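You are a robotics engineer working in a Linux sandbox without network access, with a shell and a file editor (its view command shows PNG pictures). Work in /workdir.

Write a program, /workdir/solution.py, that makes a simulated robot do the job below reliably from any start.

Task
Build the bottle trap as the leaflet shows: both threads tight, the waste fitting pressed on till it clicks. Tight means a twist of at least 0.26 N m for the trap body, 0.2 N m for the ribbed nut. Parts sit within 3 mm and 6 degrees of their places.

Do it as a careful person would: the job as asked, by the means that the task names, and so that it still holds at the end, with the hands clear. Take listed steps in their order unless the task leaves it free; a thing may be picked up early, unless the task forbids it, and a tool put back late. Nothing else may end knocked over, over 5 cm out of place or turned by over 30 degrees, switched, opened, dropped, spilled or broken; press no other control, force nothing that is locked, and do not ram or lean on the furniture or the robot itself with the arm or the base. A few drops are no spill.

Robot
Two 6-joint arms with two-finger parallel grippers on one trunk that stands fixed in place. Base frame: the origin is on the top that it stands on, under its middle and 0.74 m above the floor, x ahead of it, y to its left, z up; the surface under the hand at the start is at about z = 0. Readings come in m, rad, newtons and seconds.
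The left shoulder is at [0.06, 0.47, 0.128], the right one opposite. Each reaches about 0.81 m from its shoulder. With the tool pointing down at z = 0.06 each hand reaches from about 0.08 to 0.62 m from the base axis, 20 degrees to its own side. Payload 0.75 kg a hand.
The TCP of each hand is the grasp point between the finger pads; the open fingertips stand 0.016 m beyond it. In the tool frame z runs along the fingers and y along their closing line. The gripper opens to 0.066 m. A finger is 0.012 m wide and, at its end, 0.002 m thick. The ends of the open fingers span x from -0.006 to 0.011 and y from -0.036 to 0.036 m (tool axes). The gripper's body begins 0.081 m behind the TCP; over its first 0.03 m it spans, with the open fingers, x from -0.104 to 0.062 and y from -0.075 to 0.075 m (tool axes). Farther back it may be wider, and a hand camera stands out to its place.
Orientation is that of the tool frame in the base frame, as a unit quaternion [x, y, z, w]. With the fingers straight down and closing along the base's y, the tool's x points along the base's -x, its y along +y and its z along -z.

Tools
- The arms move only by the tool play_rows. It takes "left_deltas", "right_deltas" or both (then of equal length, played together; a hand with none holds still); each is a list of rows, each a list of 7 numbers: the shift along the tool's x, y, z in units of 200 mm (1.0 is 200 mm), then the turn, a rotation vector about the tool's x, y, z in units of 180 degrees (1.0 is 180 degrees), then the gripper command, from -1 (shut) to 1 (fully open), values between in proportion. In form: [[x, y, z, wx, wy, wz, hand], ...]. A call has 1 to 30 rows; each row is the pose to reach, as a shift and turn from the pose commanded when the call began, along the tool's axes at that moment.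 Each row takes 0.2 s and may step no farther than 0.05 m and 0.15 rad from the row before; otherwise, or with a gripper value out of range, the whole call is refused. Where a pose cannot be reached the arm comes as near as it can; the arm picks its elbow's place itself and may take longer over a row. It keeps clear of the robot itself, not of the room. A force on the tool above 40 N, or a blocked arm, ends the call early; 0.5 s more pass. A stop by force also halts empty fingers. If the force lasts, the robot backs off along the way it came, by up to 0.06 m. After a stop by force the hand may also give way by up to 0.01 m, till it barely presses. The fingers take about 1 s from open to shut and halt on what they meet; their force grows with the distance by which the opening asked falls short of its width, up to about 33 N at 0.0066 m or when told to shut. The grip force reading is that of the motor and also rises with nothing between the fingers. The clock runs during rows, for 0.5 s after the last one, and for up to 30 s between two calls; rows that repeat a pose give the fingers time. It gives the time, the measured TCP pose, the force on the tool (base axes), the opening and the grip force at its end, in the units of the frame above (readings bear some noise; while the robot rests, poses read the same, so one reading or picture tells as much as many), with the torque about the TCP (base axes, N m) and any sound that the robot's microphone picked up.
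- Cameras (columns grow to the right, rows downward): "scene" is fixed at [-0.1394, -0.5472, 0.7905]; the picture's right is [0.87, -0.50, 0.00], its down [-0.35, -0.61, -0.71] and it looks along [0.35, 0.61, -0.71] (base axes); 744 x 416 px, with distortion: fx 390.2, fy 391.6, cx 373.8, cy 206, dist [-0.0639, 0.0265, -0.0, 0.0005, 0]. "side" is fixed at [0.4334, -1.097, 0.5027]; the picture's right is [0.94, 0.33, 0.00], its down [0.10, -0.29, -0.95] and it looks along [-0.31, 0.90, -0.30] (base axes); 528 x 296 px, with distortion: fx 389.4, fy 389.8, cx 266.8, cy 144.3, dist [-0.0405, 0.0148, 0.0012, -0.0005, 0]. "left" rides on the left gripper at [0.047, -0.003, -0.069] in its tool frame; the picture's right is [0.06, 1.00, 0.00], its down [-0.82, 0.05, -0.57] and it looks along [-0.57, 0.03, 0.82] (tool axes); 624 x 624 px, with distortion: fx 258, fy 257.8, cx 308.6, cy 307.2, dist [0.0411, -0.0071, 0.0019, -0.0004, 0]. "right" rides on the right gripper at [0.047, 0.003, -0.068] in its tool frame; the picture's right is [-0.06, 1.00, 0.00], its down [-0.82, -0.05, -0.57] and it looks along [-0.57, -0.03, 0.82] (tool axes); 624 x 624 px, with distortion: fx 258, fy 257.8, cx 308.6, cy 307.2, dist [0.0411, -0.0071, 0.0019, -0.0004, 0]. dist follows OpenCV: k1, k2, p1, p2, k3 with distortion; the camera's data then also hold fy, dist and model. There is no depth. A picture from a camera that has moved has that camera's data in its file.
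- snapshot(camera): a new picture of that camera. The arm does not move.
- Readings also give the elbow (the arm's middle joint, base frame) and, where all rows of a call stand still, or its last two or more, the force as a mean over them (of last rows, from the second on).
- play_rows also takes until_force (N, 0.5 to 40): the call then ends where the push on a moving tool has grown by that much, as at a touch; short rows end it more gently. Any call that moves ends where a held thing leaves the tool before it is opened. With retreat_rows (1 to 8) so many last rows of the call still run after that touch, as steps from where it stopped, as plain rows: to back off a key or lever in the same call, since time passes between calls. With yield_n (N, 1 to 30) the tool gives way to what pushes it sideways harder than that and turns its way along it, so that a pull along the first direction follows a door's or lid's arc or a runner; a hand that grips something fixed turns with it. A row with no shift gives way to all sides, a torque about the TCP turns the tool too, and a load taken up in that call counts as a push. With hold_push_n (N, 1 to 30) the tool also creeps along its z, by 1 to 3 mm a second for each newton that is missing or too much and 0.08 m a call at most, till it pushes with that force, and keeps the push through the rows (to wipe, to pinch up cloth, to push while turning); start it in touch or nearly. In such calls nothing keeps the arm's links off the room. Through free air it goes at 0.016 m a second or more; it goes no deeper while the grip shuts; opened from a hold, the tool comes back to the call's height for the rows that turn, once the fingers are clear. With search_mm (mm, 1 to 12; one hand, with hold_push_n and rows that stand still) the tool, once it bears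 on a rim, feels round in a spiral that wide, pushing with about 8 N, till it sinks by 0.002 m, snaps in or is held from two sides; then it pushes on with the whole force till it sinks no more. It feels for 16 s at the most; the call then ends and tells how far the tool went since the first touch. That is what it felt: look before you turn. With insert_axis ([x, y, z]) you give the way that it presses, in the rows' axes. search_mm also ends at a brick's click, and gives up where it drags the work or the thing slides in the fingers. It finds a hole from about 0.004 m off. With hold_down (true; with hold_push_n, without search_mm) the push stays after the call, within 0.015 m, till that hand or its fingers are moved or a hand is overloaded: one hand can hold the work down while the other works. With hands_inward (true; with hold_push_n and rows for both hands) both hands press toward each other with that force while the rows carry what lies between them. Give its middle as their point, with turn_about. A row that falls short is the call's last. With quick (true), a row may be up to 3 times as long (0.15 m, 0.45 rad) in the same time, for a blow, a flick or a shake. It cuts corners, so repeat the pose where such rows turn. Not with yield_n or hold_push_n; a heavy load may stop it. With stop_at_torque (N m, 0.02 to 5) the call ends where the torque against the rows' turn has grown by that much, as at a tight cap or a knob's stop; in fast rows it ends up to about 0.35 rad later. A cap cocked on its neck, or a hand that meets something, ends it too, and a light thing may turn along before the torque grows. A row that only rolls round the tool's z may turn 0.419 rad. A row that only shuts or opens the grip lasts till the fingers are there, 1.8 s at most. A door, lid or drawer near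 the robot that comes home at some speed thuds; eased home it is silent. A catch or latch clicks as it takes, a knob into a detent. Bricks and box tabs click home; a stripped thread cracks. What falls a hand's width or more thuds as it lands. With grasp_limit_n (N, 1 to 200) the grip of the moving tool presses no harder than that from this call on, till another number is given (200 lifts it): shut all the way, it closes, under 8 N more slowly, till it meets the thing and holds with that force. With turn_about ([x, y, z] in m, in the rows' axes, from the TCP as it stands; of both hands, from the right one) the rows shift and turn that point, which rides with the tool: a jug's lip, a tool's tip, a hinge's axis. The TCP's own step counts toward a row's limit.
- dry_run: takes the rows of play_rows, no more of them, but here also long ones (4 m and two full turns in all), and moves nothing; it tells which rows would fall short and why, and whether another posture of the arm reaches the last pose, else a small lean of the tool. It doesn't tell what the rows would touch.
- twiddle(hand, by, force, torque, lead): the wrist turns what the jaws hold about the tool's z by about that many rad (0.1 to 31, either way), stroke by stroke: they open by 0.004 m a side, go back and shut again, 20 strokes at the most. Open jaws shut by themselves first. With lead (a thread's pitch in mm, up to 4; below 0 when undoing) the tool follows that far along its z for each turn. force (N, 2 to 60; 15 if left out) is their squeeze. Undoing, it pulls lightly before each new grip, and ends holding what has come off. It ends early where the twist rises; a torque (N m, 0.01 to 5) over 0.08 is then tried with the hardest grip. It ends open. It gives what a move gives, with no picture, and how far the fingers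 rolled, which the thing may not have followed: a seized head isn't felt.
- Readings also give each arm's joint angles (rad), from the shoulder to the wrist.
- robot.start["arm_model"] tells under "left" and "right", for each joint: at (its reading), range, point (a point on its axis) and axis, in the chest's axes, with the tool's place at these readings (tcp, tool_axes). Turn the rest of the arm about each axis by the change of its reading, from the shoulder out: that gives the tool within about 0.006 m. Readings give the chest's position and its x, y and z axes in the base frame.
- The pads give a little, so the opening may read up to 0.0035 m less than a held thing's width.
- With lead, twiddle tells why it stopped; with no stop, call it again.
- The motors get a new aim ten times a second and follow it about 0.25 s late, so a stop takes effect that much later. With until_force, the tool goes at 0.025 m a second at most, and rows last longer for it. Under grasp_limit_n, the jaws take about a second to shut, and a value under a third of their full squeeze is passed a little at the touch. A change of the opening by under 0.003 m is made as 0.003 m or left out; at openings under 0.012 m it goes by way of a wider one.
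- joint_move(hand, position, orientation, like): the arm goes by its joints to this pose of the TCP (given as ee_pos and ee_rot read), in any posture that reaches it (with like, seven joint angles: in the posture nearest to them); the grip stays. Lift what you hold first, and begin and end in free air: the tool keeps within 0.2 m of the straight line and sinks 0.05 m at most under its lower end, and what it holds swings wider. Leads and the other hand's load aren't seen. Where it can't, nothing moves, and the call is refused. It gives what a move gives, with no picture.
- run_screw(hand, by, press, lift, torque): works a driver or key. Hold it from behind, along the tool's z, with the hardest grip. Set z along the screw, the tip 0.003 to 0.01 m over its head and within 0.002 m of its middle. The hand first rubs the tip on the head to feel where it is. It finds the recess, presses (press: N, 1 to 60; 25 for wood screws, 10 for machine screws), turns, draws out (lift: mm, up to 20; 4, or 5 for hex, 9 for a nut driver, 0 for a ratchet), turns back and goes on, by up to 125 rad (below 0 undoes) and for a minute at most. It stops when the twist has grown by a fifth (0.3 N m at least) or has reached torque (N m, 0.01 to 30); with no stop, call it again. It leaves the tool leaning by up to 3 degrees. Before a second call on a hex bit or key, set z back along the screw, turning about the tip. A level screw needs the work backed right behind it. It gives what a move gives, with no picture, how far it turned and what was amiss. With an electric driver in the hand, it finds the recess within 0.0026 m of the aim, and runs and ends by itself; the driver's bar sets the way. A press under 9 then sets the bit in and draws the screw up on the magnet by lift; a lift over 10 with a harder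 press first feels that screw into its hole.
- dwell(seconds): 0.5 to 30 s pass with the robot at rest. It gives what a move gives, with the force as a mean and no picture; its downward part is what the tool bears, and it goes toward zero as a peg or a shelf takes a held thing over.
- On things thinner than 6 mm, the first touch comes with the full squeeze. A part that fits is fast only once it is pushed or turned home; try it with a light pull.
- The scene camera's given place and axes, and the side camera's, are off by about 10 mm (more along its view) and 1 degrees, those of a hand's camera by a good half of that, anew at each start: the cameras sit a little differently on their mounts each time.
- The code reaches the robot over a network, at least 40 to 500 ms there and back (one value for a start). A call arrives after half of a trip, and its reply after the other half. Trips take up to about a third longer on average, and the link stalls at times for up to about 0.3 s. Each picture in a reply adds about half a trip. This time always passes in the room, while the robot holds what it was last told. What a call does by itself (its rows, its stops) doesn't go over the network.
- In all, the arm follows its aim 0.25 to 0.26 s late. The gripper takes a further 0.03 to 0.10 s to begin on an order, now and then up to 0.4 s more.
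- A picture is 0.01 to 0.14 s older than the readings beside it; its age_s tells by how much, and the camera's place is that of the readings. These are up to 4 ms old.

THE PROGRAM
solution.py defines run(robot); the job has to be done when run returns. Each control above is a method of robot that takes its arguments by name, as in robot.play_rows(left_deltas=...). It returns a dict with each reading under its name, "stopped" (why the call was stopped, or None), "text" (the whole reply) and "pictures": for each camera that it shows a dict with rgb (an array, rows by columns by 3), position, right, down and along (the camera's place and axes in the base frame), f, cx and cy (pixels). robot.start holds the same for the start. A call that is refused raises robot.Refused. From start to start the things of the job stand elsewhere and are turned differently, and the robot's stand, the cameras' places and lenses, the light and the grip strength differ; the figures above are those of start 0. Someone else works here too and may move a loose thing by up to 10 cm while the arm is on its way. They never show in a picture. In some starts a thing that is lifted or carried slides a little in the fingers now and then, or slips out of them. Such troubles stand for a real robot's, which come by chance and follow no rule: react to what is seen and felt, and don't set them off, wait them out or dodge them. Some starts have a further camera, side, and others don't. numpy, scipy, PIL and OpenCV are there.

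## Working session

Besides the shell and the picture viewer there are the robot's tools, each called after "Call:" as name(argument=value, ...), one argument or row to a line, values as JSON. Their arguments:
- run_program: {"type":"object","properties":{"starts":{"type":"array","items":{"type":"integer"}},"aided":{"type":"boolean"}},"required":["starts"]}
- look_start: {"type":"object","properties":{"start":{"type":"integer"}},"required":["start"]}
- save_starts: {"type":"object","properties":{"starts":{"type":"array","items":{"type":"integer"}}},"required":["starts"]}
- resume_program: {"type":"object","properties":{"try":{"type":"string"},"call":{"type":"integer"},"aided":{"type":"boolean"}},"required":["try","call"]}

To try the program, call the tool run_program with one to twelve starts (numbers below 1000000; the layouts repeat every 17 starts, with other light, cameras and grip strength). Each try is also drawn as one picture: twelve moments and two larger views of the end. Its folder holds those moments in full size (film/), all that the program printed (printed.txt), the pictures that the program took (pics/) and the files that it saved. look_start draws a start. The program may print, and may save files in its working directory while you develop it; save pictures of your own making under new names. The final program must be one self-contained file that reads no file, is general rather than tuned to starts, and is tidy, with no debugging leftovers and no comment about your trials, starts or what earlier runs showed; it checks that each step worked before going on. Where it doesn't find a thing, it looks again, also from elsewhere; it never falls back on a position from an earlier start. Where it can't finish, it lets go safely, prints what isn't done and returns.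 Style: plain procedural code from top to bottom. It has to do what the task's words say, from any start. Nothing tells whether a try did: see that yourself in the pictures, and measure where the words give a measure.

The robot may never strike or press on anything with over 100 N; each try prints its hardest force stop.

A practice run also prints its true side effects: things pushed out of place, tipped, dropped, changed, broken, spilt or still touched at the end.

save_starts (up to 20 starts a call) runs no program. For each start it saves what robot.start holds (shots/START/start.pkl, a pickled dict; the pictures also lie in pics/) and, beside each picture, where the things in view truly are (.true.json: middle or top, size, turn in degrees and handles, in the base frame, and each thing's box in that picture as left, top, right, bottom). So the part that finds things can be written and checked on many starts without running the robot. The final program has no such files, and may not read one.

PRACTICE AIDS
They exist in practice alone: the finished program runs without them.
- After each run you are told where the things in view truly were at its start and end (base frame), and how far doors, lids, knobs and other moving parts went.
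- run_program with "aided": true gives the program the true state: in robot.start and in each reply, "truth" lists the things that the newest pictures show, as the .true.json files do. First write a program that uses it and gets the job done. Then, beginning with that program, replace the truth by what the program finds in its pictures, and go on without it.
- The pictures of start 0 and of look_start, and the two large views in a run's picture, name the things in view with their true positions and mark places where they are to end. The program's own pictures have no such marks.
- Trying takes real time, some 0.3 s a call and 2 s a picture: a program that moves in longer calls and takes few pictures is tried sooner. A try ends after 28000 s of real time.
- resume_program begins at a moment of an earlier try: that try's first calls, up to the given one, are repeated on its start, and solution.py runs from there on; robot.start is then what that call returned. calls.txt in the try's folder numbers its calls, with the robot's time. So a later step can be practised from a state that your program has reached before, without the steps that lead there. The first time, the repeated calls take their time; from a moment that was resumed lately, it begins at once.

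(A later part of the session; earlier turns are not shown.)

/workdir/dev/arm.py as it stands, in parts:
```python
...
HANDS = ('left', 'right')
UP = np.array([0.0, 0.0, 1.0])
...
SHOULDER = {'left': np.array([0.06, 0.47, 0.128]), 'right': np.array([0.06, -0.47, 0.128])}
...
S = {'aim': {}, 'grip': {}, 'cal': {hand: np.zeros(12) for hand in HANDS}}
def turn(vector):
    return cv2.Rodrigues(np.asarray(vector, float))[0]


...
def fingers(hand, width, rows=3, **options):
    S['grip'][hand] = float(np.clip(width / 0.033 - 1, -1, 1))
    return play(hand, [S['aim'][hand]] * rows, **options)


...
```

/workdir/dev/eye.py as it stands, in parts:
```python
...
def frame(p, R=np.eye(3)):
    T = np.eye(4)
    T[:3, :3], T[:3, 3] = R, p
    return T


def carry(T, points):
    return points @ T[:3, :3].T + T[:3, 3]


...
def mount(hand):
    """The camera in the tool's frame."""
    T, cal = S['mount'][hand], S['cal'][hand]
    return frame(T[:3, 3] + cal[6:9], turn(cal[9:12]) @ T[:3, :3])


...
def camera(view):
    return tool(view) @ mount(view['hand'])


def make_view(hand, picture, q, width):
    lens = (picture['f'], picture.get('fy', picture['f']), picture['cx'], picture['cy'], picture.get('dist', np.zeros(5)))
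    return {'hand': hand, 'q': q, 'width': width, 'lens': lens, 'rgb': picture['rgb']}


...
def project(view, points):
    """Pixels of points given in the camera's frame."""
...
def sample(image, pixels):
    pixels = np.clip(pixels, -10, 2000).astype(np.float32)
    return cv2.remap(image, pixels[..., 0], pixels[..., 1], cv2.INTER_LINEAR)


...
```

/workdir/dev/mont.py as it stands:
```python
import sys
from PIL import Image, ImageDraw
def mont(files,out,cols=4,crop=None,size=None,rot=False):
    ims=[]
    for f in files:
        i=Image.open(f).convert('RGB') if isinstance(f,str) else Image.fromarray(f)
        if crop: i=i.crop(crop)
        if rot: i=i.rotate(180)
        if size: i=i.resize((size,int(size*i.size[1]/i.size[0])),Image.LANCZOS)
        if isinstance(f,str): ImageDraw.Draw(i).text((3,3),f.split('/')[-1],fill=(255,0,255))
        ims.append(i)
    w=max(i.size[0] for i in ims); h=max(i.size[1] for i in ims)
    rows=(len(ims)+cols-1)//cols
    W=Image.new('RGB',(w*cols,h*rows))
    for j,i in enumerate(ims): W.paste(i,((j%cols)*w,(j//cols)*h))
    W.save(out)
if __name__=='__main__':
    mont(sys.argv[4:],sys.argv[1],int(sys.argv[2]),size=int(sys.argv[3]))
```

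```bash
cd /workdir; cat > dev/cal.py <<'E'


# ---------------------------------------------------------------- fingers and trays, which calibrate the arms

FINGER = 1e-3 * np.array([[-21.4, 6.4, -68.8], [-23.6, 7.9, -58.1], [-27.2, 6.3, -51.5], [-5.0, 0.0, 15.6], [4.0, 0.4, 17.1],
                          [13.4, 24.0, -33.9], [24.6, 22.2, -48.0], [22.0, 26.0, -57.3], [15.0, 34.0, -70.0]])
TRAY = np.array([0.1, 0.135, 0.013, 0.002, 0.0015])
CAL_SPREAD = np.r_[np.radians([1.0, 0.7, 0.7, 2.5, 2.5, 2.0]), 0.005, 0.005, 0.005, np.radians([0.6, 0.6, 0.6])]


def finger_points(view, side):
    return (FINGER + [0, view['width'] / 2, 0]) * [1, side, 1]


def unhidden(view, pixels):
    """Which pixels lie in the picture and clear of the fingers."""
    if 'free' not in view:
        height, width = view['rgb'].shape[:2]
        free = np.zeros((height, width), np.uint8)
        free[4:-4, 4:-4] = 1
        for side in (-1, 1):
            corners = project(view, carry(np.linalg.inv(mount(view['hand'])), finger_points(view, side)))
            cv2.fillPoly(free, [np.int32(corners)], 0)
            cv2.polylines(free, [np.int32(corners)], True, 0, 11)
        view['free'] = free
    return sample(view['free'], pixels.reshape(-1, 1, 2)).reshape(pixels.shape[:-1]) > 0 if pixels.size else np.zeros(0, bool)


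def finger_outline(view):
    points, tangents = [], []
    for side in (-1, 1):
        corners = finger_points(view, side)
        for a, b, count in ((2, 3, 30), (3, 4, 4), (4, 5, 30)):
            points.append(np.linspace(corners[a], corners[b], count + 2)[1:-1])
            tangents.append(np.tile(side * (corners[a] - corners[b]) / np.linalg.norm(corners[a] - corners[b]), (count, 1)))
    return view, np.vstack(points), np.vstack(tangents), 1


def tray_frame(place):
    return frame([place[0], place[1], 0], turn([0, 0, place[2]]))


def tray_outline(view, T):
    eye = np.linalg.inv(T)[:3, 3]
    points, tangents = [], []
    for out, half, length in (((1, 0, 0), *TRAY[:2]), ((0, 1, 0), *TRAY[1::-1]), ((-1, 0, 0), *TRAY[:2]), ((0, -1, 0), *TRAY[1::-1])):
        out = np.array(out, float)
        beyond = eye @ out - half
        radius = TRAY[4] if beyond > 0 else TRAY[3]
        level = radius if beyond > 0 else TRAY[2] - radius
        slant = np.arctan2(-beyond, eye[2] - level)
        middle = out * (half - radius + radius * np.cos(slant)) + UP * (level + radius * np.sin(slant))
        steps = np.arange(0.02 - length, length - 0.019, 0.005)
        points.append(middle + steps[:, None] * np.cross(UP, out))
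        tangents.append(np.tile(np.cross(UP, out), (len(steps), 1)))
    points, tangents = np.vstack(points), np.vstack(tangents)
    seen = carry(T, points)
    keep = (seen[:, 2] > 0.03) & unhidden(view, project(view, seen))
    return view, points[keep], tangents[keep], 1


def overhead(view, image, height, corner, shape, step):
    """The picture as it falls on a level plane, in rows along x, and where it is valid."""
    x, y = np.meshgrid(corner[0] + step * np.arange(shape[0]), corner[1] + step * np.arange(shape[1]), indexing='ij')
    seen = carry(np.linalg.inv(camera(view)), np.stack([x, y, np.full(x.shape, height)], -1))
    pixels = project(view, seen)
    unhidden(view, pixels[:1, :1])
    return sample(image, pixels), (seen[..., 2] > 0.03) & (sample(view['free'], pixels) > 0)


def find_tray(views, side):
    """Rough place of the dark tray on the light table, on this side of the robot, and how well it matches (0 to 1)."""
    step, corner = 0.005, np.array([-0.2, side * 0.25 - 0.35])
    light, count = 0, 0
    for view in views:
        flat, valid = overhead(view, view['rgb'].mean(-1).astype(np.float32), 0.008, corner, (160, 140), step)
        light = light + valid * np.clip((flat / np.percentile(flat[valid], 85) - 0.58) / 0.12, -1, 1)
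        count = count + valid
    light = np.float32(light / np.maximum(count, 1))
    x, y = np.meshgrid(*[step * np.arange(-42, 43)] * 2, indexing='ij')
    best = (-1, None)
    for yaw in np.radians(np.arange(0, 180, 3)):
        outside = np.maximum(np.abs(x * np.cos(yaw) + y * np.sin(yaw)) - TRAY[0], np.abs(y * np.cos(yaw) - x * np.sin(yaw)) - TRAY[1])
        pattern = np.where(outside > 0, 1.0 * (outside < 0.025), -0.3 - 0.7 * (outside > -0.025))
        match = cv2.filter2D(light, -1, np.float32(pattern / np.abs(pattern).sum()), borderType=cv2.BORDER_CONSTANT)
        cell = np.unravel_index(match.argmax(), match.shape)
        if match[cell] > best[0]:
            best = (match[cell], np.r_[corner + step * np.array(cell), yaw])
    return best[1], best[0]


def calibrate(views, shadows, trays, reaches):
    """Fit joint offsets, camera mounts and the trays' places to the views of the trays and of the fingers."""
    hands, names = list(shadows), list(trays)
    pairs = [(view, name) for view in views for name in names]

    def staged(x):
        for k, hand in enumerate(hands):
            S['cal'][hand] = x[12 * k:12 * k + 12]
        for k, name in enumerate(names):
            trays[name] = x[12 * len(hands) + 3 * k:][:3]
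        cameras = {id(view): np.linalg.inv(camera(view)) for view in views}
        return [np.linalg.inv(mount(hand)) for hand in hands] + [cameras[id(view)] @ tray_frame(trays[name]) for view, name in pairs]

    def outlines(poses):
        return ([finger_outline(shadows[hand]) for hand in hands]
                + [tray_outline(view, T) for (view, _), T in zip(pairs, poses[len(hands):])])

    x = np.concatenate([S['cal'][hand] for hand in hands] + [trays[name] for name in names])
    spread = np.concatenate([CAL_SPREAD] * len(hands) + [[0.05, 0.05, 0.2]] * len(names))
    x, shares = fit(x, spread, staged, outlines, reaches, np.r_[np.zeros(12 * len(hands)), x[12 * len(hands):]])
    staged(x)
    for view in views:
        view.pop('free', None)
    return shares
E
cat > dev/off.py <<'E'
import pickle,sys,time,glob
sys.path.insert(0,'/workdir/dev')
from mont import mont
np.set_printoptions(precision=2,suppress=True,linewidth=200)
def load(run):
    L=pickle.load(open(glob.glob(f'/workdir/runs/{run}/log.pkl')[0],'rb'))
    S['mount']={'left':frame([0.047,-0.003,-0.0686],turn(np.radians([-28.11,-26.46,83.56]))),'right':frame([0.047,0.003,-0.0686],turn(np.radians([-26.87,-28.56,90.23])))}
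    S['cal']={h:np.zeros(12) for h in HANDS}
    TR={}
    for e in L:
        for t in e['truth'] or []: TR[t['name']]=t
    return [dict(make_view(e['h'],e['pic'],e['q'],e['r'][e['h']+'_grip_width']),tag=e['tag'],truth=e['truth']) for e in L if e['h'] in HANDS],TR
def draw(view,items,zoom=1,crop=None,gamma=0.8):
    im=(255*(view['rgb']/255.)**gamma).astype(np.uint8)
    x0,y0=0,0
    if crop is not None:
        x0,y0,w=crop; im=cv2.copyMakeBorder(im,400,400,400,400,0)[y0+400:y0+w+400,x0+400:x0+w+400]
    im=cv2.resize(im,None,fx=zoom,fy=zoom,interpolation=cv2.INTER_CUBIC)
    for k,(T,P) in enumerate(items):
        if len(P)==0: continue
        for u in (project(view,carry(T,P))-[x0,y0]+0.5)*zoom-0.5:
            if 0<=u[0]<im.shape[1]-1 and 0<=u[1]<im.shape[0]-1: cv2.circle(im,(int(u[0]*8),int(u[1]*8)),8,[(0,255,0),(255,0,255),(0,255,255),(255,255,0)][k%4],-1,cv2.LINE_AA,3)
    return im
def showcal(c): return f"{np.degrees(c[:6])} {c[6:9]*1000} {np.degrees(c[9:])}"
E
cat > dev/f2.py <<'E'
exec(''.join(open(f'/workdir/dev/{n}.py').read() for n in ('arm','eye','cal','off')))
def boot(V,verbose=True):
    shadows={}; trays={}
    for h,side in zip(HANDS,(1,-1)):
        vs=[v for v in V if v['hand']==h]
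        shadows[h]=dict(vs[0],rgb=np.uint8(np.sort([v['rgb'] for v in vs],0)[-3:].mean(0)))
        sh=calibrate([],{h:shadows[h]},{},[45,30,15,8,4,2])
        if verbose: print(' fingers',h,showcal(S['cal'][h]),sh)
        place,m=find_tray(vs[:3],side); own={h:place}
        if verbose: print(' tray',place,m)
        for n in (1,2,3,4,6,8,12):
            sh=calibrate(vs[:n],{h:shadows[h]},own,[30,20,10,4] if n<4 else [15,6,3])
            if verbose: print('  ',n,showcal(S['cal'][h]),own[h]*[1000,1000,57.3],np.array(sh))
        trays.update(own)
    sh=calibrate(V,shadows,trays,[10,5,3,2])
    return shadows,trays,sh
if __name__=='__main__':
  for s in sys.argv[1:]:
    V,TR=load(f'012_start{s}'); t=time.time()
    shadows,trays,sh=boot(V,len(sys.argv)==2)
    print('start',s,time.time()-t,np.array(sh))
    for h in HANDS: print(h,showcal(S['cal'][h]),trays[h]*[1000,1000,57.3])
    print([(t['centre'],t['yaw']) for n,t in TR.items() if 'tray' in n])
    pickle.dump((S['cal'],trays),open(f'/workdir/dev/cal_{s}.pkl','wb'))
  ims=[]
  for v in V[:8]:
    it=[(T,tray_outline(v,T)[1]) for T in [np.linalg.inv(camera(v))@tray_frame(p) for p in trays.values()]]+[(np.linalg.inv(mount(v['hand'])),finger_outline(v)[1])]
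    ims.append(draw(v,it))
  mont(ims[:6],'/workdir/pics/a.png',3)
E
python3 dev/f2.py 12
```

```text
 fingers left [0. 0. 0. 0. 0. 0.] [ -2.39  -5.43 -10.69] [-0.26  0.08  0.28] [0.7008983856832616]
 tray [0.19 0.27 1.68] 0.40562585
   1 [ 0.06 -0.02 -0.03 -2.37  0.48 -0.04] [ -2.44  -5.44 -10.76] [-0.24  0.12  0.26] [166.64 257.13  94.02] [0.71 0.77]
   2 [-0.    0.05  0.07 -2.33  0.08 -0.02] [ -3.29  -5.58 -11.75] [-0.53  0.84  0.42] [168.11 258.86  93.87] [0.77 0.76 0.47]
   3 [ 0.01  0.09  0.1  -2.05 -0.69 -0.02] [ -4.08  -4.46 -13.07] [-0.02  1.66  0.83] [168.64 256.64  93.28] [0.8  0.75 0.69 0.56]
   4 [-0.01  0.05  0.3  -2.24  1.46 -0.99] [ -4.26  -4.39 -12.44] [0.03 1.65 0.83] [159.42 275.63  94.24] [0.78 0.7  0.68 0.66 0.71]
   6 [ 0.    0.17  0.06 -2.26  0.08 -1.25] [ -4.13  -4.47 -12.91] [0.01 1.66 0.82] [163.26 263.2   94.42] [0.8  0.74 0.71 0.67 0.63 0.68 0.61]
   8 [ 0.    0.06 -0.11 -2.7  -0.1  -0.49] [ -4.08  -5.7  -11.85] [-0.13  1.71 -0.06] [161.13 259.06  94.67] [0.58 0.7  0.72 0.53 0.64 0.56 0.75 0.69 0.58]
   12 [ 0.    0.01 -0.15 -2.71 -0.07 -0.37] [ -4.06  -6.06 -11.85] [-0.16  1.81 -0.29] [161.09 259.03  94.69] [0.57 0.6  0.71 0.62 0.48 0.55 0.67 0.66 0.63 0.85 0.72 0.84 0.  ]
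 fingers right [0. 0. 0. 0. 0. 0.] [  0.84   2.9  -11.19] [ 0.37 -0.   -0.12] [0.8278186194631777]
 tray [ 0.01 -0.47  1.94] 0.4253438
   1 [0. 0. 0. 0. 0. 0.] [  0.87   2.69 -11.18] [ 0.26 -0.02 -0.17] [  10.   -470.    111.01] [0.83 0.  ]
   2 [ 0.    0.02  0.02  0.05  0.31 -0.  ] [  0.9   2.6 -11.2] [ 0.22 -0.03 -0.2 ] [   9.47 -475.39  110.32] [0.83 0.   0.08]
   3 [ 0.01 -0.05 -0.06  0.08 -0.11 -0.04] [  0.97   2.48 -11.16] [ 0.15 -0.1  -0.22] [   9.67 -470.76  109.28] [0.83 0.   0.09 0.09]
   4 [ 0.   -0.03 -0.04  0.32  0.06 -0.09] [  1.02   2.46 -11.21] [ 0.14 -0.11 -0.23] [   7.94 -471.4   108.77] [0.84 0.   0.08 0.08 0.07]
   6 [ 0.   -0.04 -0.04  0.33  0.15  0.11] [  1.04   2.44 -11.19] [ 0.13 -0.13 -0.23] [   7.84 -472.19  108.61] [0.84 0.   0.09 0.09 0.07 0.05 0.  ]
   8 [-0.01  0.06 -0.01 -0.35  0.15 -0.12] [  1.05   2.39 -11.21] [ 0.11 -0.14 -0.24] [  13.88 -475.41  109.17] [0.84 0.   0.09 0.09 0.07 0.08 0.   0.   0.09]
   12 [-0.    0.06 -0.02 -0.55  0.1  -0.15] [  1.05   2.53 -11.2 ] [ 0.17 -0.14 -0.21] [  15.51 -475.77  109.33] [0.84 0.   0.09 0.09 0.07 0.08 0.   0.   0.1  0.   0.   0.   0.  ]
start 12 3.9430341720581055 [0.56 0.84 0.59 0.17 0.72 0.   0.61 0.   0.61 0.   0.54 0.17 0.64 0.   0.66 0.14 0.61 0.06 0.85 0.14 0.68 0.   0.84 0.   0.   0.09 0.18 0.   0.   0.1  0.   0.08 0.   0.07 0.03 0.08 0.02 0.   0.15
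 0.   0.24 0.1  0.22 0.   0.15 0.   0.   0.   0.18 0.  ]
left [-0.65  0.03 -0.11 -2.69 -0.12 -0.39] [ -4.05  -6.07 -12.04] [-0.18  1.79 -0.25] [159.   257.79  94.06]
right [-0.04  0.23  0.02  0.49  0.43  1.5 ] [  1.34   2.94 -10.98] [ 0.36 -0.4  -0.07] [   1.61 -473.63  107.14]
[([0.163, 0.262, 0.009], -84.0), ([0.099, -0.227, 0.007], -97.0)]
```

View /workdir/pics/a.png

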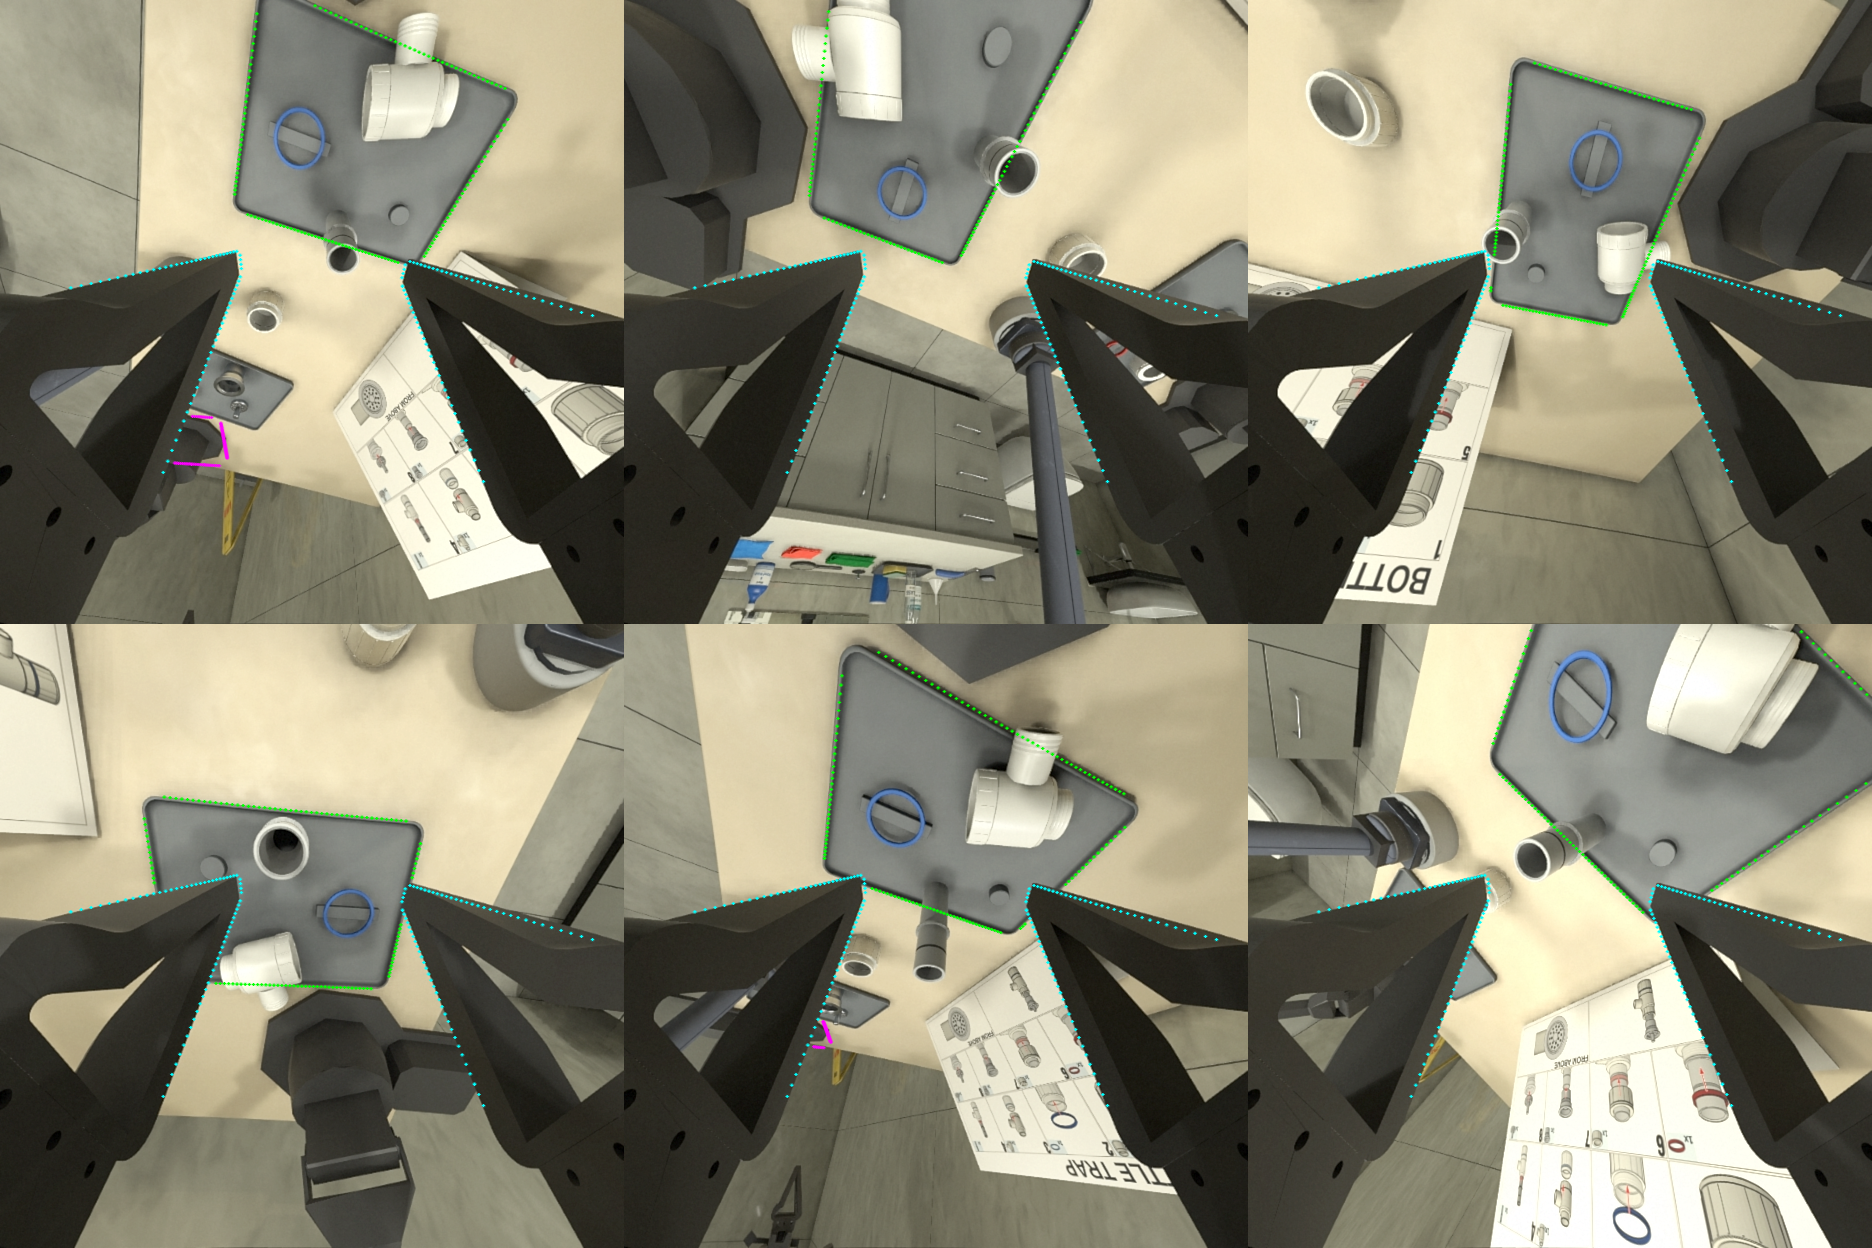

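```bash
cd /workdir; cat > dev/f3.py <<'E'
exec(''.join(open(f'/workdir/dev/{n}.py').read() for n in ('arm','eye','cal','off')))
V,TR=load('013_start12')
S['cal']['right'][6:9]=[0,0.00194,-0.007]; S['cal']['right'][9:]=np.radians([0.2,0,-0.45])
ims=[]
for v in V[:2]:
    ims.append(draw(v,[(np.linalg.inv(mount('right')),finger_outline(v)[1])],3,(150,220,300),0.6))
    print(v['width'],project(v,carry(np.linalg.inv(mount('right')),finger_points(v,1)))[2:6])
mont(ims,'/workdir/pics/a.png',3)
print(calibrate([],{'right':V[0]},{},[8,4,2]),showcal(S['cal']['right']))
d=pickle.load(open('/workdir/runs/005_start12/sfm.pkl','rb')); print(type(d), d.keys() if hasattr(d,'keys') else len(d))
E
python3 dev/f3.py
```

```text
0.066 [[475.56 505.3 ]
 [386.32 279.4 ]
 [389.31 256.87]
 [587.18 314.59]]
0.05 [[439.63 505.01]
 [366.11 280.31]
 [368.26 257.92]
 [542.78 316.01]]
[0.7772296577104705] [0. 0. 0. 0. 0. 0.] [  0.73   3.05 -11.04] [ 0.45  0.03 -0.09]
<class 'dict'> dict_keys(['out', 'start', 'o', 'ex', 'ey'])
```

View /workdir/pics/a.png

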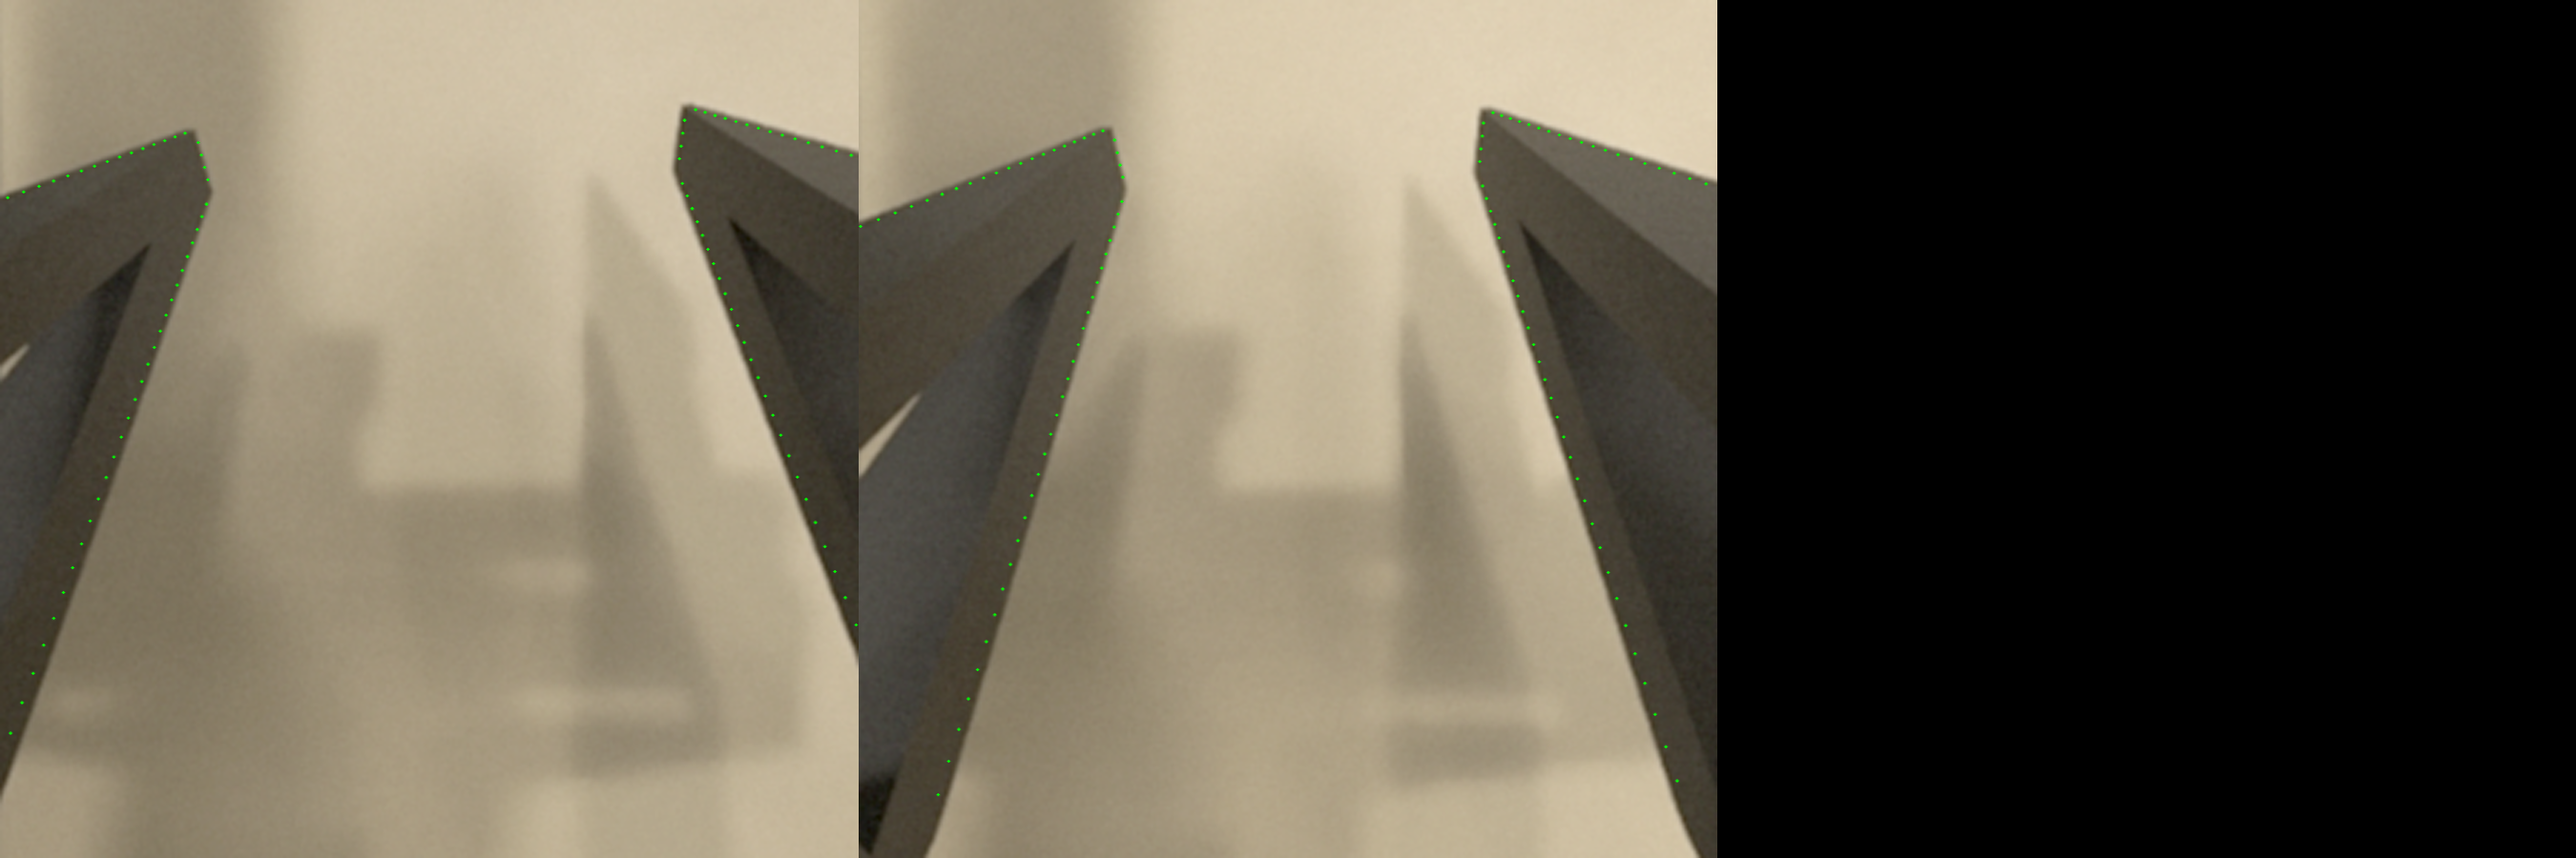

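```bash
cd /workdir; python3 - <<'E'
s=open('dev/cal.py').read()
a=s.index('def find_tray'); b=s.index('def calibrate')
s=s[:a]+'''def find_tray(view):
    """How well the dark tray on this hand's side stands out from the light table (0 to 1), and its rough place."""
    shoulder = SHOULDER[view['hand']]
    step, corner = 0.005, np.array([-0.2, shoulder[1] / 2 - 0.35])
    flat, valid = overhead(view, view['rgb'].mean(-1).astype(np.float32), 0.008, corner, (160, 140), step)
    light = np.float32(valid * np.clip((flat / np.percentile(flat[valid], 85) - 0.58) / 0.12, -1, 1))
    x, y = np.meshgrid(corner[0] + step * np.arange(160), corner[1] + step * np.arange(140), indexing='ij')
    possible = (np.hypot(x - shoulder[0], y - shoulder[1]) > 0.16) & (np.hypot(x, y) > 0.13) & (y * shoulder[1] > 0)
    x, y = np.meshgrid(*[step * np.arange(-42, 43)] * 2, indexing='ij')
    best = (-1, None)
    for yaw in np.radians(np.arange(0, 180, 3)):
        outside = np.maximum(np.abs(x * np.cos(yaw) + y * np.sin(yaw)) - TRAY[0], np.abs(y * np.cos(yaw) - x * np.sin(yaw)) - TRAY[1])
        pattern = np.where(outside > 0, 1.0 * (outside < 0.025), -0.3 - 0.7 * (outside > -0.025))
        match = possible * cv2.filter2D(light, -1, np.float32(pattern / np.abs(pattern).sum()), borderType=cv2.BORDER_CONSTANT)
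        cell = np.unravel_index(match.argmax(), match.shape)
        if match[cell] > best[0]:
            best = (match[cell], np.r_[corner + step * np.array(cell), yaw])
    return best


'''+s[b:]
s=s.replace("[-27.2, 6.3, -51.5]","[-27.6, 5.7, -51.5]")
open('dev/cal.py','w').write(s)
E
cat > dev/f2.py <<'E'
exec(''.join(open(f'/workdir/dev/{n}.py').read() for n in ('arm','eye','cal','off')))
fo=finger_outline
def boot(V,verbose=True):
    global finger_outline
    shadows={}; trays={}
    for h,side in zip(HANDS,(1,-1)):
        vs=[v for v in V if v['hand']==h]
        shadows[h]=dict(vs[0],rgb=np.uint8(np.sort([v['rgb'] for v in vs],0)[-3:].mean(0)))
        finger_outline=fo
        sh=calibrate([],{h:shadows[h]},{},[45,30,15,8,4,2])
        if verbose: print(' fingers',h,showcal(S['cal'][h]),sh)
        F=[find_tray(v) for v in vs[:3]]; k=int(np.argmax([f[0] for f in F])); own={h:F[k][1]}; vs.insert(0,vs.pop(k))
        print(' tray',F)
        for n in (1,2,3,4,6,8,12):
            sh=calibrate(vs[:n],{h:shadows[h]},own,[30,20,10,4] if n<4 else [15,6,3])
            if verbose: print('  ',n,showcal(S['cal'][h]),own[h]*[1000,1000,57.3],np.array(sh))
        trays.update(own)
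    sh=calibrate(V,shadows,trays,[10,5])
    finger_outline=lambda v:(v,np.zeros((0,3)),np.zeros((0,3)),1)
    sh=calibrate(V,shadows,trays,[10,5,3,2])
    return shadows,trays,sh
if __name__=='__main__':
  for s in sys.argv[1:]:
    V,TR=load(f'012_start{s}'); t=time.time()
    shadows,trays,sh=boot(V,len(sys.argv)==2)
    print('start',s,time.time()-t,np.array(sh))
    for h in HANDS: print(h,showcal(S['cal'][h]),trays[h]*[1000,1000,57.3])
    print([(t['centre'],t['yaw']) for n,t in TR.items() if 'tray' in n])
    pickle.dump((S['cal'],trays),open(f'/workdir/dev/cal_{s}.pkl','wb'))
E
python3 dev/f2.py 0 3 5 6 12 13 19
```

```text
 tray [(np.float32(0.4386815), array([0.17, 0.23, 1.73])), (np.float32(0.38505104), array([0.16, 0.23, 1.68])), (np.float32(0.37560275), array([0.17, 0.23, 1.73]))]
 tray [(np.float32(0.45858374), array([ 0.15, -0.23,  1.73])), (np.float32(0.36631557), array([ 0.15, -0.23,  1.73])), (np.float32(0.3307331), array([ 0.15, -0.23,  1.73]))]
start 0 5.70372748374939 [0.   0.   0.77 0.92 0.82 0.35 0.69 0.   0.74 0.   0.51 0.87 0.56 0.84 0.62 0.75 0.78 0.66 0.9  0.89 0.75 0.78 0.8  0.63 0.   0.64 0.8  0.69 0.9  0.78 0.   0.48 0.   0.57 0.76 0.52 0.52 0.47 0.62
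 0.69 0.57 0.76 0.75 0.72 0.85 0.8  0.53 0.89 0.67 0.  ]
left [ 0.95  0.45 -0.11 -1.41  0.98  0.47] [ 2.72 -0.23 -0.98] [-0.07  0.05  0.04] [163.71 237.23  98.79]
right [-0.8  -0.04  0.23  3.17 -1.07 -1.64] [ 6.08 -1.68 -8.12] [ 0.05 -0.03 -0.12] [ 132.9  -222.94   98.79]
[([0.165, 0.235, 0.009], -82.0), ([0.131, -0.222, 0.007], -82.0)]
 tray [(np.float32(0.4309334), array([0.13, 0.2 , 1.57])), (np.float32(0.39670265), array([0.12, 0.2 , 1.57])), (np.float32(0.2317739), array([0.14, 0.2 , 1.57]))]
 tray [(np.float32(0.5426806), array([ 0.15, -0.24,  1.57])), (np.float32(0.3558513), array([ 0.15, -0.24,  1.62])), (np.float32(0.43586966), array([ 0.15, -0.24,  1.57]))]
start 3 5.35249400138855 [0.   0.   0.51 0.67 0.69 0.92 0.5  0.   0.61 0.   0.62 0.55 0.56 0.86 0.58 0.55 0.41 0.69 0.63 0.69 0.76 0.72 0.7  0.83 0.   0.77 0.71 0.66 0.92 0.69 0.   0.64 0.   0.53 0.64 0.54 0.75 0.65 0.74
 0.75 0.38 0.59 0.7  0.8  0.87 0.67 0.87 0.73 0.7  0.  ]
left [ 0.   -0.5   0.78 -0.26  0.27 -5.25] [ 3.73 -9.14 -0.63] [-0.19 -0.07 -0.37] [126.19 203.69  99.45]
right [-0.93 -0.2  -0.14  1.98  2.23  3.25] [ 1.69  2.34 -9.72] [0.46 0.08 0.27] [ 129.45 -258.43   87.97]
[([0.13, 0.201, 0.009], -80.0), ([0.134, -0.258, 0.007], -92.0)]
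 tray [(np.float32(0.43459514), array([0.12, 0.23, 1.73])), (np.float32(0.36784324), array([0.11, 0.23, 1.73])), (np.float32(0.37234804), array([0.12, 0.23, 1.73]))]
 tray [(np.float32(0.58424073), array([ 0.16, -0.22,  1.83])), (np.float32(0.41470435), array([ 0.16, -0.22,  1.83])), (np.float32(0.40415484), array([ 0.16, -0.22,  1.83]))]
start 5 5.107715845108032 [0.   0.   0.82 0.85 0.81 0.93 0.74 0.   0.68 0.   0.54 0.86 0.7  0.84 0.79 0.81 0.82 0.72 0.89 0.85 0.75 0.84 0.85 0.84 0.   0.7  0.79 0.77 0.82 0.73 0.   0.76 0.   0.66 0.72 0.73 0.86 0.62 0.63
 0.8  0.85 0.82 0.78 0.84 0.89 0.67 0.88 0.9  0.69 0.  ]
left [ 0.34 -0.14 -0.15 -0.93  0.68  3.16] [-6.48  0.93  5.61] [ 0.26 -0.17  0.28] [109.55 234.19  95.54]
right [-0.32  0.17  0.05  0.06  0.88  0.18] [ 1.96 -2.33 -1.79] [0.27 0.21 0.04] [ 162.69 -229.67  105.13]
[([0.11, 0.233, 0.009], -84.0), ([0.163, -0.229, 0.007], -75.0)]
 tray [(np.float32(0.47517043), array([0.12, 0.24, 1.78])), (np.float32(0.49224916), array([0.11, 0.24, 1.78])), (np.float32(0.37247658), array([0.53, 0.45, 0.  ]))]
 tray [(np.float32(0.5170049), array([ 0.09, -0.21,  1.73])), (np.float32(0.5197994), array([ 0.09, -0.21,  1.78])), (np.float32(0.3842015), array([ 0.1 , -0.22,  1.78]))]
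start 6 5.594024181365967 [0.   0.   0.79 0.73 0.73 0.89 0.74 0.   0.72 0.   0.59 0.75 0.68 0.83 0.69 0.57 0.69 0.76 0.74 0.77 0.74 0.26 0.53 0.18 0.   0.78 0.74 0.7  0.79 0.67 0.   0.6  0.   0.57 0.72 0.52 0.9  0.61 0.62
 0.68 0.79 0.64 0.71 0.67 0.84 0.78 0.86 0.67 0.7  0.  ]
left [ 0.34  0.43 -0.33  0.2   2.37  2.53] [-3.26  2.57  7.02] [-0.03 -0.37  0.2 ] [118.47 267.39  99.9 ]
right [ 0.8   0.13 -0.66 -1.47  1.36  2.5 ] [-1.91  1.75 -5.58] [-0.18 -0.13  0.2 ] [ 100.55 -224.16   98.16]
[([0.125, 0.267, 0.007], 100.0), ([0.104, -0.222, 0.009], 98.0)]
 tray [(np.float32(0.47752598), array([0.18, 0.26, 1.62])), (np.float32(0.33047423), array([0.17, 0.27, 1.62])), (np.float32(0.4650057), array([0.19, 0.27, 1.62]))]
 tray [(np.float32(0.44864666), array([ 0.08, -0.2 ,  1.47])), (np.float32(0.41748202), array([ 0.08, -0.2 ,  1.47])), (np.float32(0.34174812), array([ 0.08, -0.21,  1.47]))]
start 12 5.440842628479004 [0.   0.   0.72 0.92 0.71 0.3  0.63 0.   0.6  0.   0.53 0.91 0.65 0.92 0.71 0.78 0.65 0.87 0.89 0.92 0.78 0.76 0.82 0.78 0.   0.84 0.72 0.72 0.18 0.59 0.   0.63 0.   0.73 0.82 0.73 0.9  0.6  0.66
 0.73 0.65 0.75 0.69 0.72 0.72 0.73 0.68 0.27 0.7  0.  ]
left [ 0.44 -0.18 -0.3  -2.64  0.07 -1.01] [ 0.24 -6.51 -8.84] [-0.2   1.11 -0.01] [163.19 260.13  95.56]
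right [ 0.17  0.36  0.27 -2.96  1.73  1.42] [ 3.96  5.09 -9.23] [ 0.36 -0.22  0.07] [  93.77 -231.07   82.33]
[([0.163, 0.262, 0.009], -84.0), ([0.099, -0.227, 0.007], -97.0)]
 tray [(np.float32(0.4712143), array([0.15, 0.26, 1.47])), (np.float32(0.41645315), array([0.15, 0.27, 1.47])), (np.float32(0.37440187), array([0.16, 0.26, 1.57]))]
 tray [(np.float32(0.47816747), array([ 0.2 , -0.28,  1.47])), (np.float32(0.40495083), array([ 0.19, -0.28,  1.47])), (np.float32(0.5832089), array([ 0.2 , -0.28,  1.47]))]
start 13 5.417779445648193 [0.   0.   0.82 0.76 0.65 0.49 0.81 0.   0.74 0.   0.61 0.76 0.71 0.78 0.69 0.77 0.81 0.75 0.25 0.7  0.78 0.77 0.57 0.86 0.   0.48 0.73 0.66 0.85 0.54 0.   0.68 0.   0.51 0.38 0.16 0.8  0.66 0.65
 0.68 0.72 0.73 0.76 0.8  0.87 0.65 0.72 0.69 0.7  0.  ]
left [ 1.04  0.42 -0.66 -0.79 -0.36 -1.98] [-6.85  2.37  4.26] [-0.22  0.41 -0.2 ] [156.74 253.85  87.7 ]
right [ 0.97  0.16 -0.09 -2.15 -3.93 -0.6 ] [-0.4  -3.4  -3.22] [ 0.72  0.   -0.01] [ 221.12 -256.81   86.06]
[([0.15, 0.253, 0.007], 87.0), ([0.21, -0.255, 0.009], 85.0)]
 tray [(np.float32(0.32448134), array([0.17, 0.24, 2.09])), (np.float32(0.17668785), array([-0.1 ,  0.43,  1.41])), (np.float32(0.304505), array([0.16, 0.24, 2.09]))]
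 tray [(np.float32(0.4091657), array([ 0.12, -0.24,  1.73])), (np.float32(0.31540453), array([ 0.11, -0.24,  1.73])), (np.float32(0.36094758), array([ 0.12, -0.25,  1.78]))]
start 19 5.450560569763184 [0.   0.   0.8  0.86 0.76 0.93 0.75 0.   0.75 0.   0.54 0.8  0.7  0.8  0.74 0.75 0.78 0.73 0.23 0.77 0.72 0.53 0.73 0.82 0.   0.48 0.82 0.67 0.72 0.73 0.17 0.73 0.   0.49 0.52 0.44 0.93 0.6  0.73
 0.78 0.68 0.82 0.78 0.84 0.77 0.65 0.67 0.86 0.74 0.  ]
left [ 0.9  -0.31  0.38 -0.52 -0.99  2.2 ] [-11.71  -1.92  13.2 ] [0.58 0.44 0.23] [156.43 221.27 118.4 ]
right [ 0.95  0.44 -0.76 -2.16 -2.85  0.95] [ 4.96 -1.51 -1.87] [-0.04  0.24  0.11] [ 140.31 -225.58   99.99]
[([0.15, 0.219, 0.009], -62.0), ([0.13, -0.224, 0.007], -81.0)]
```

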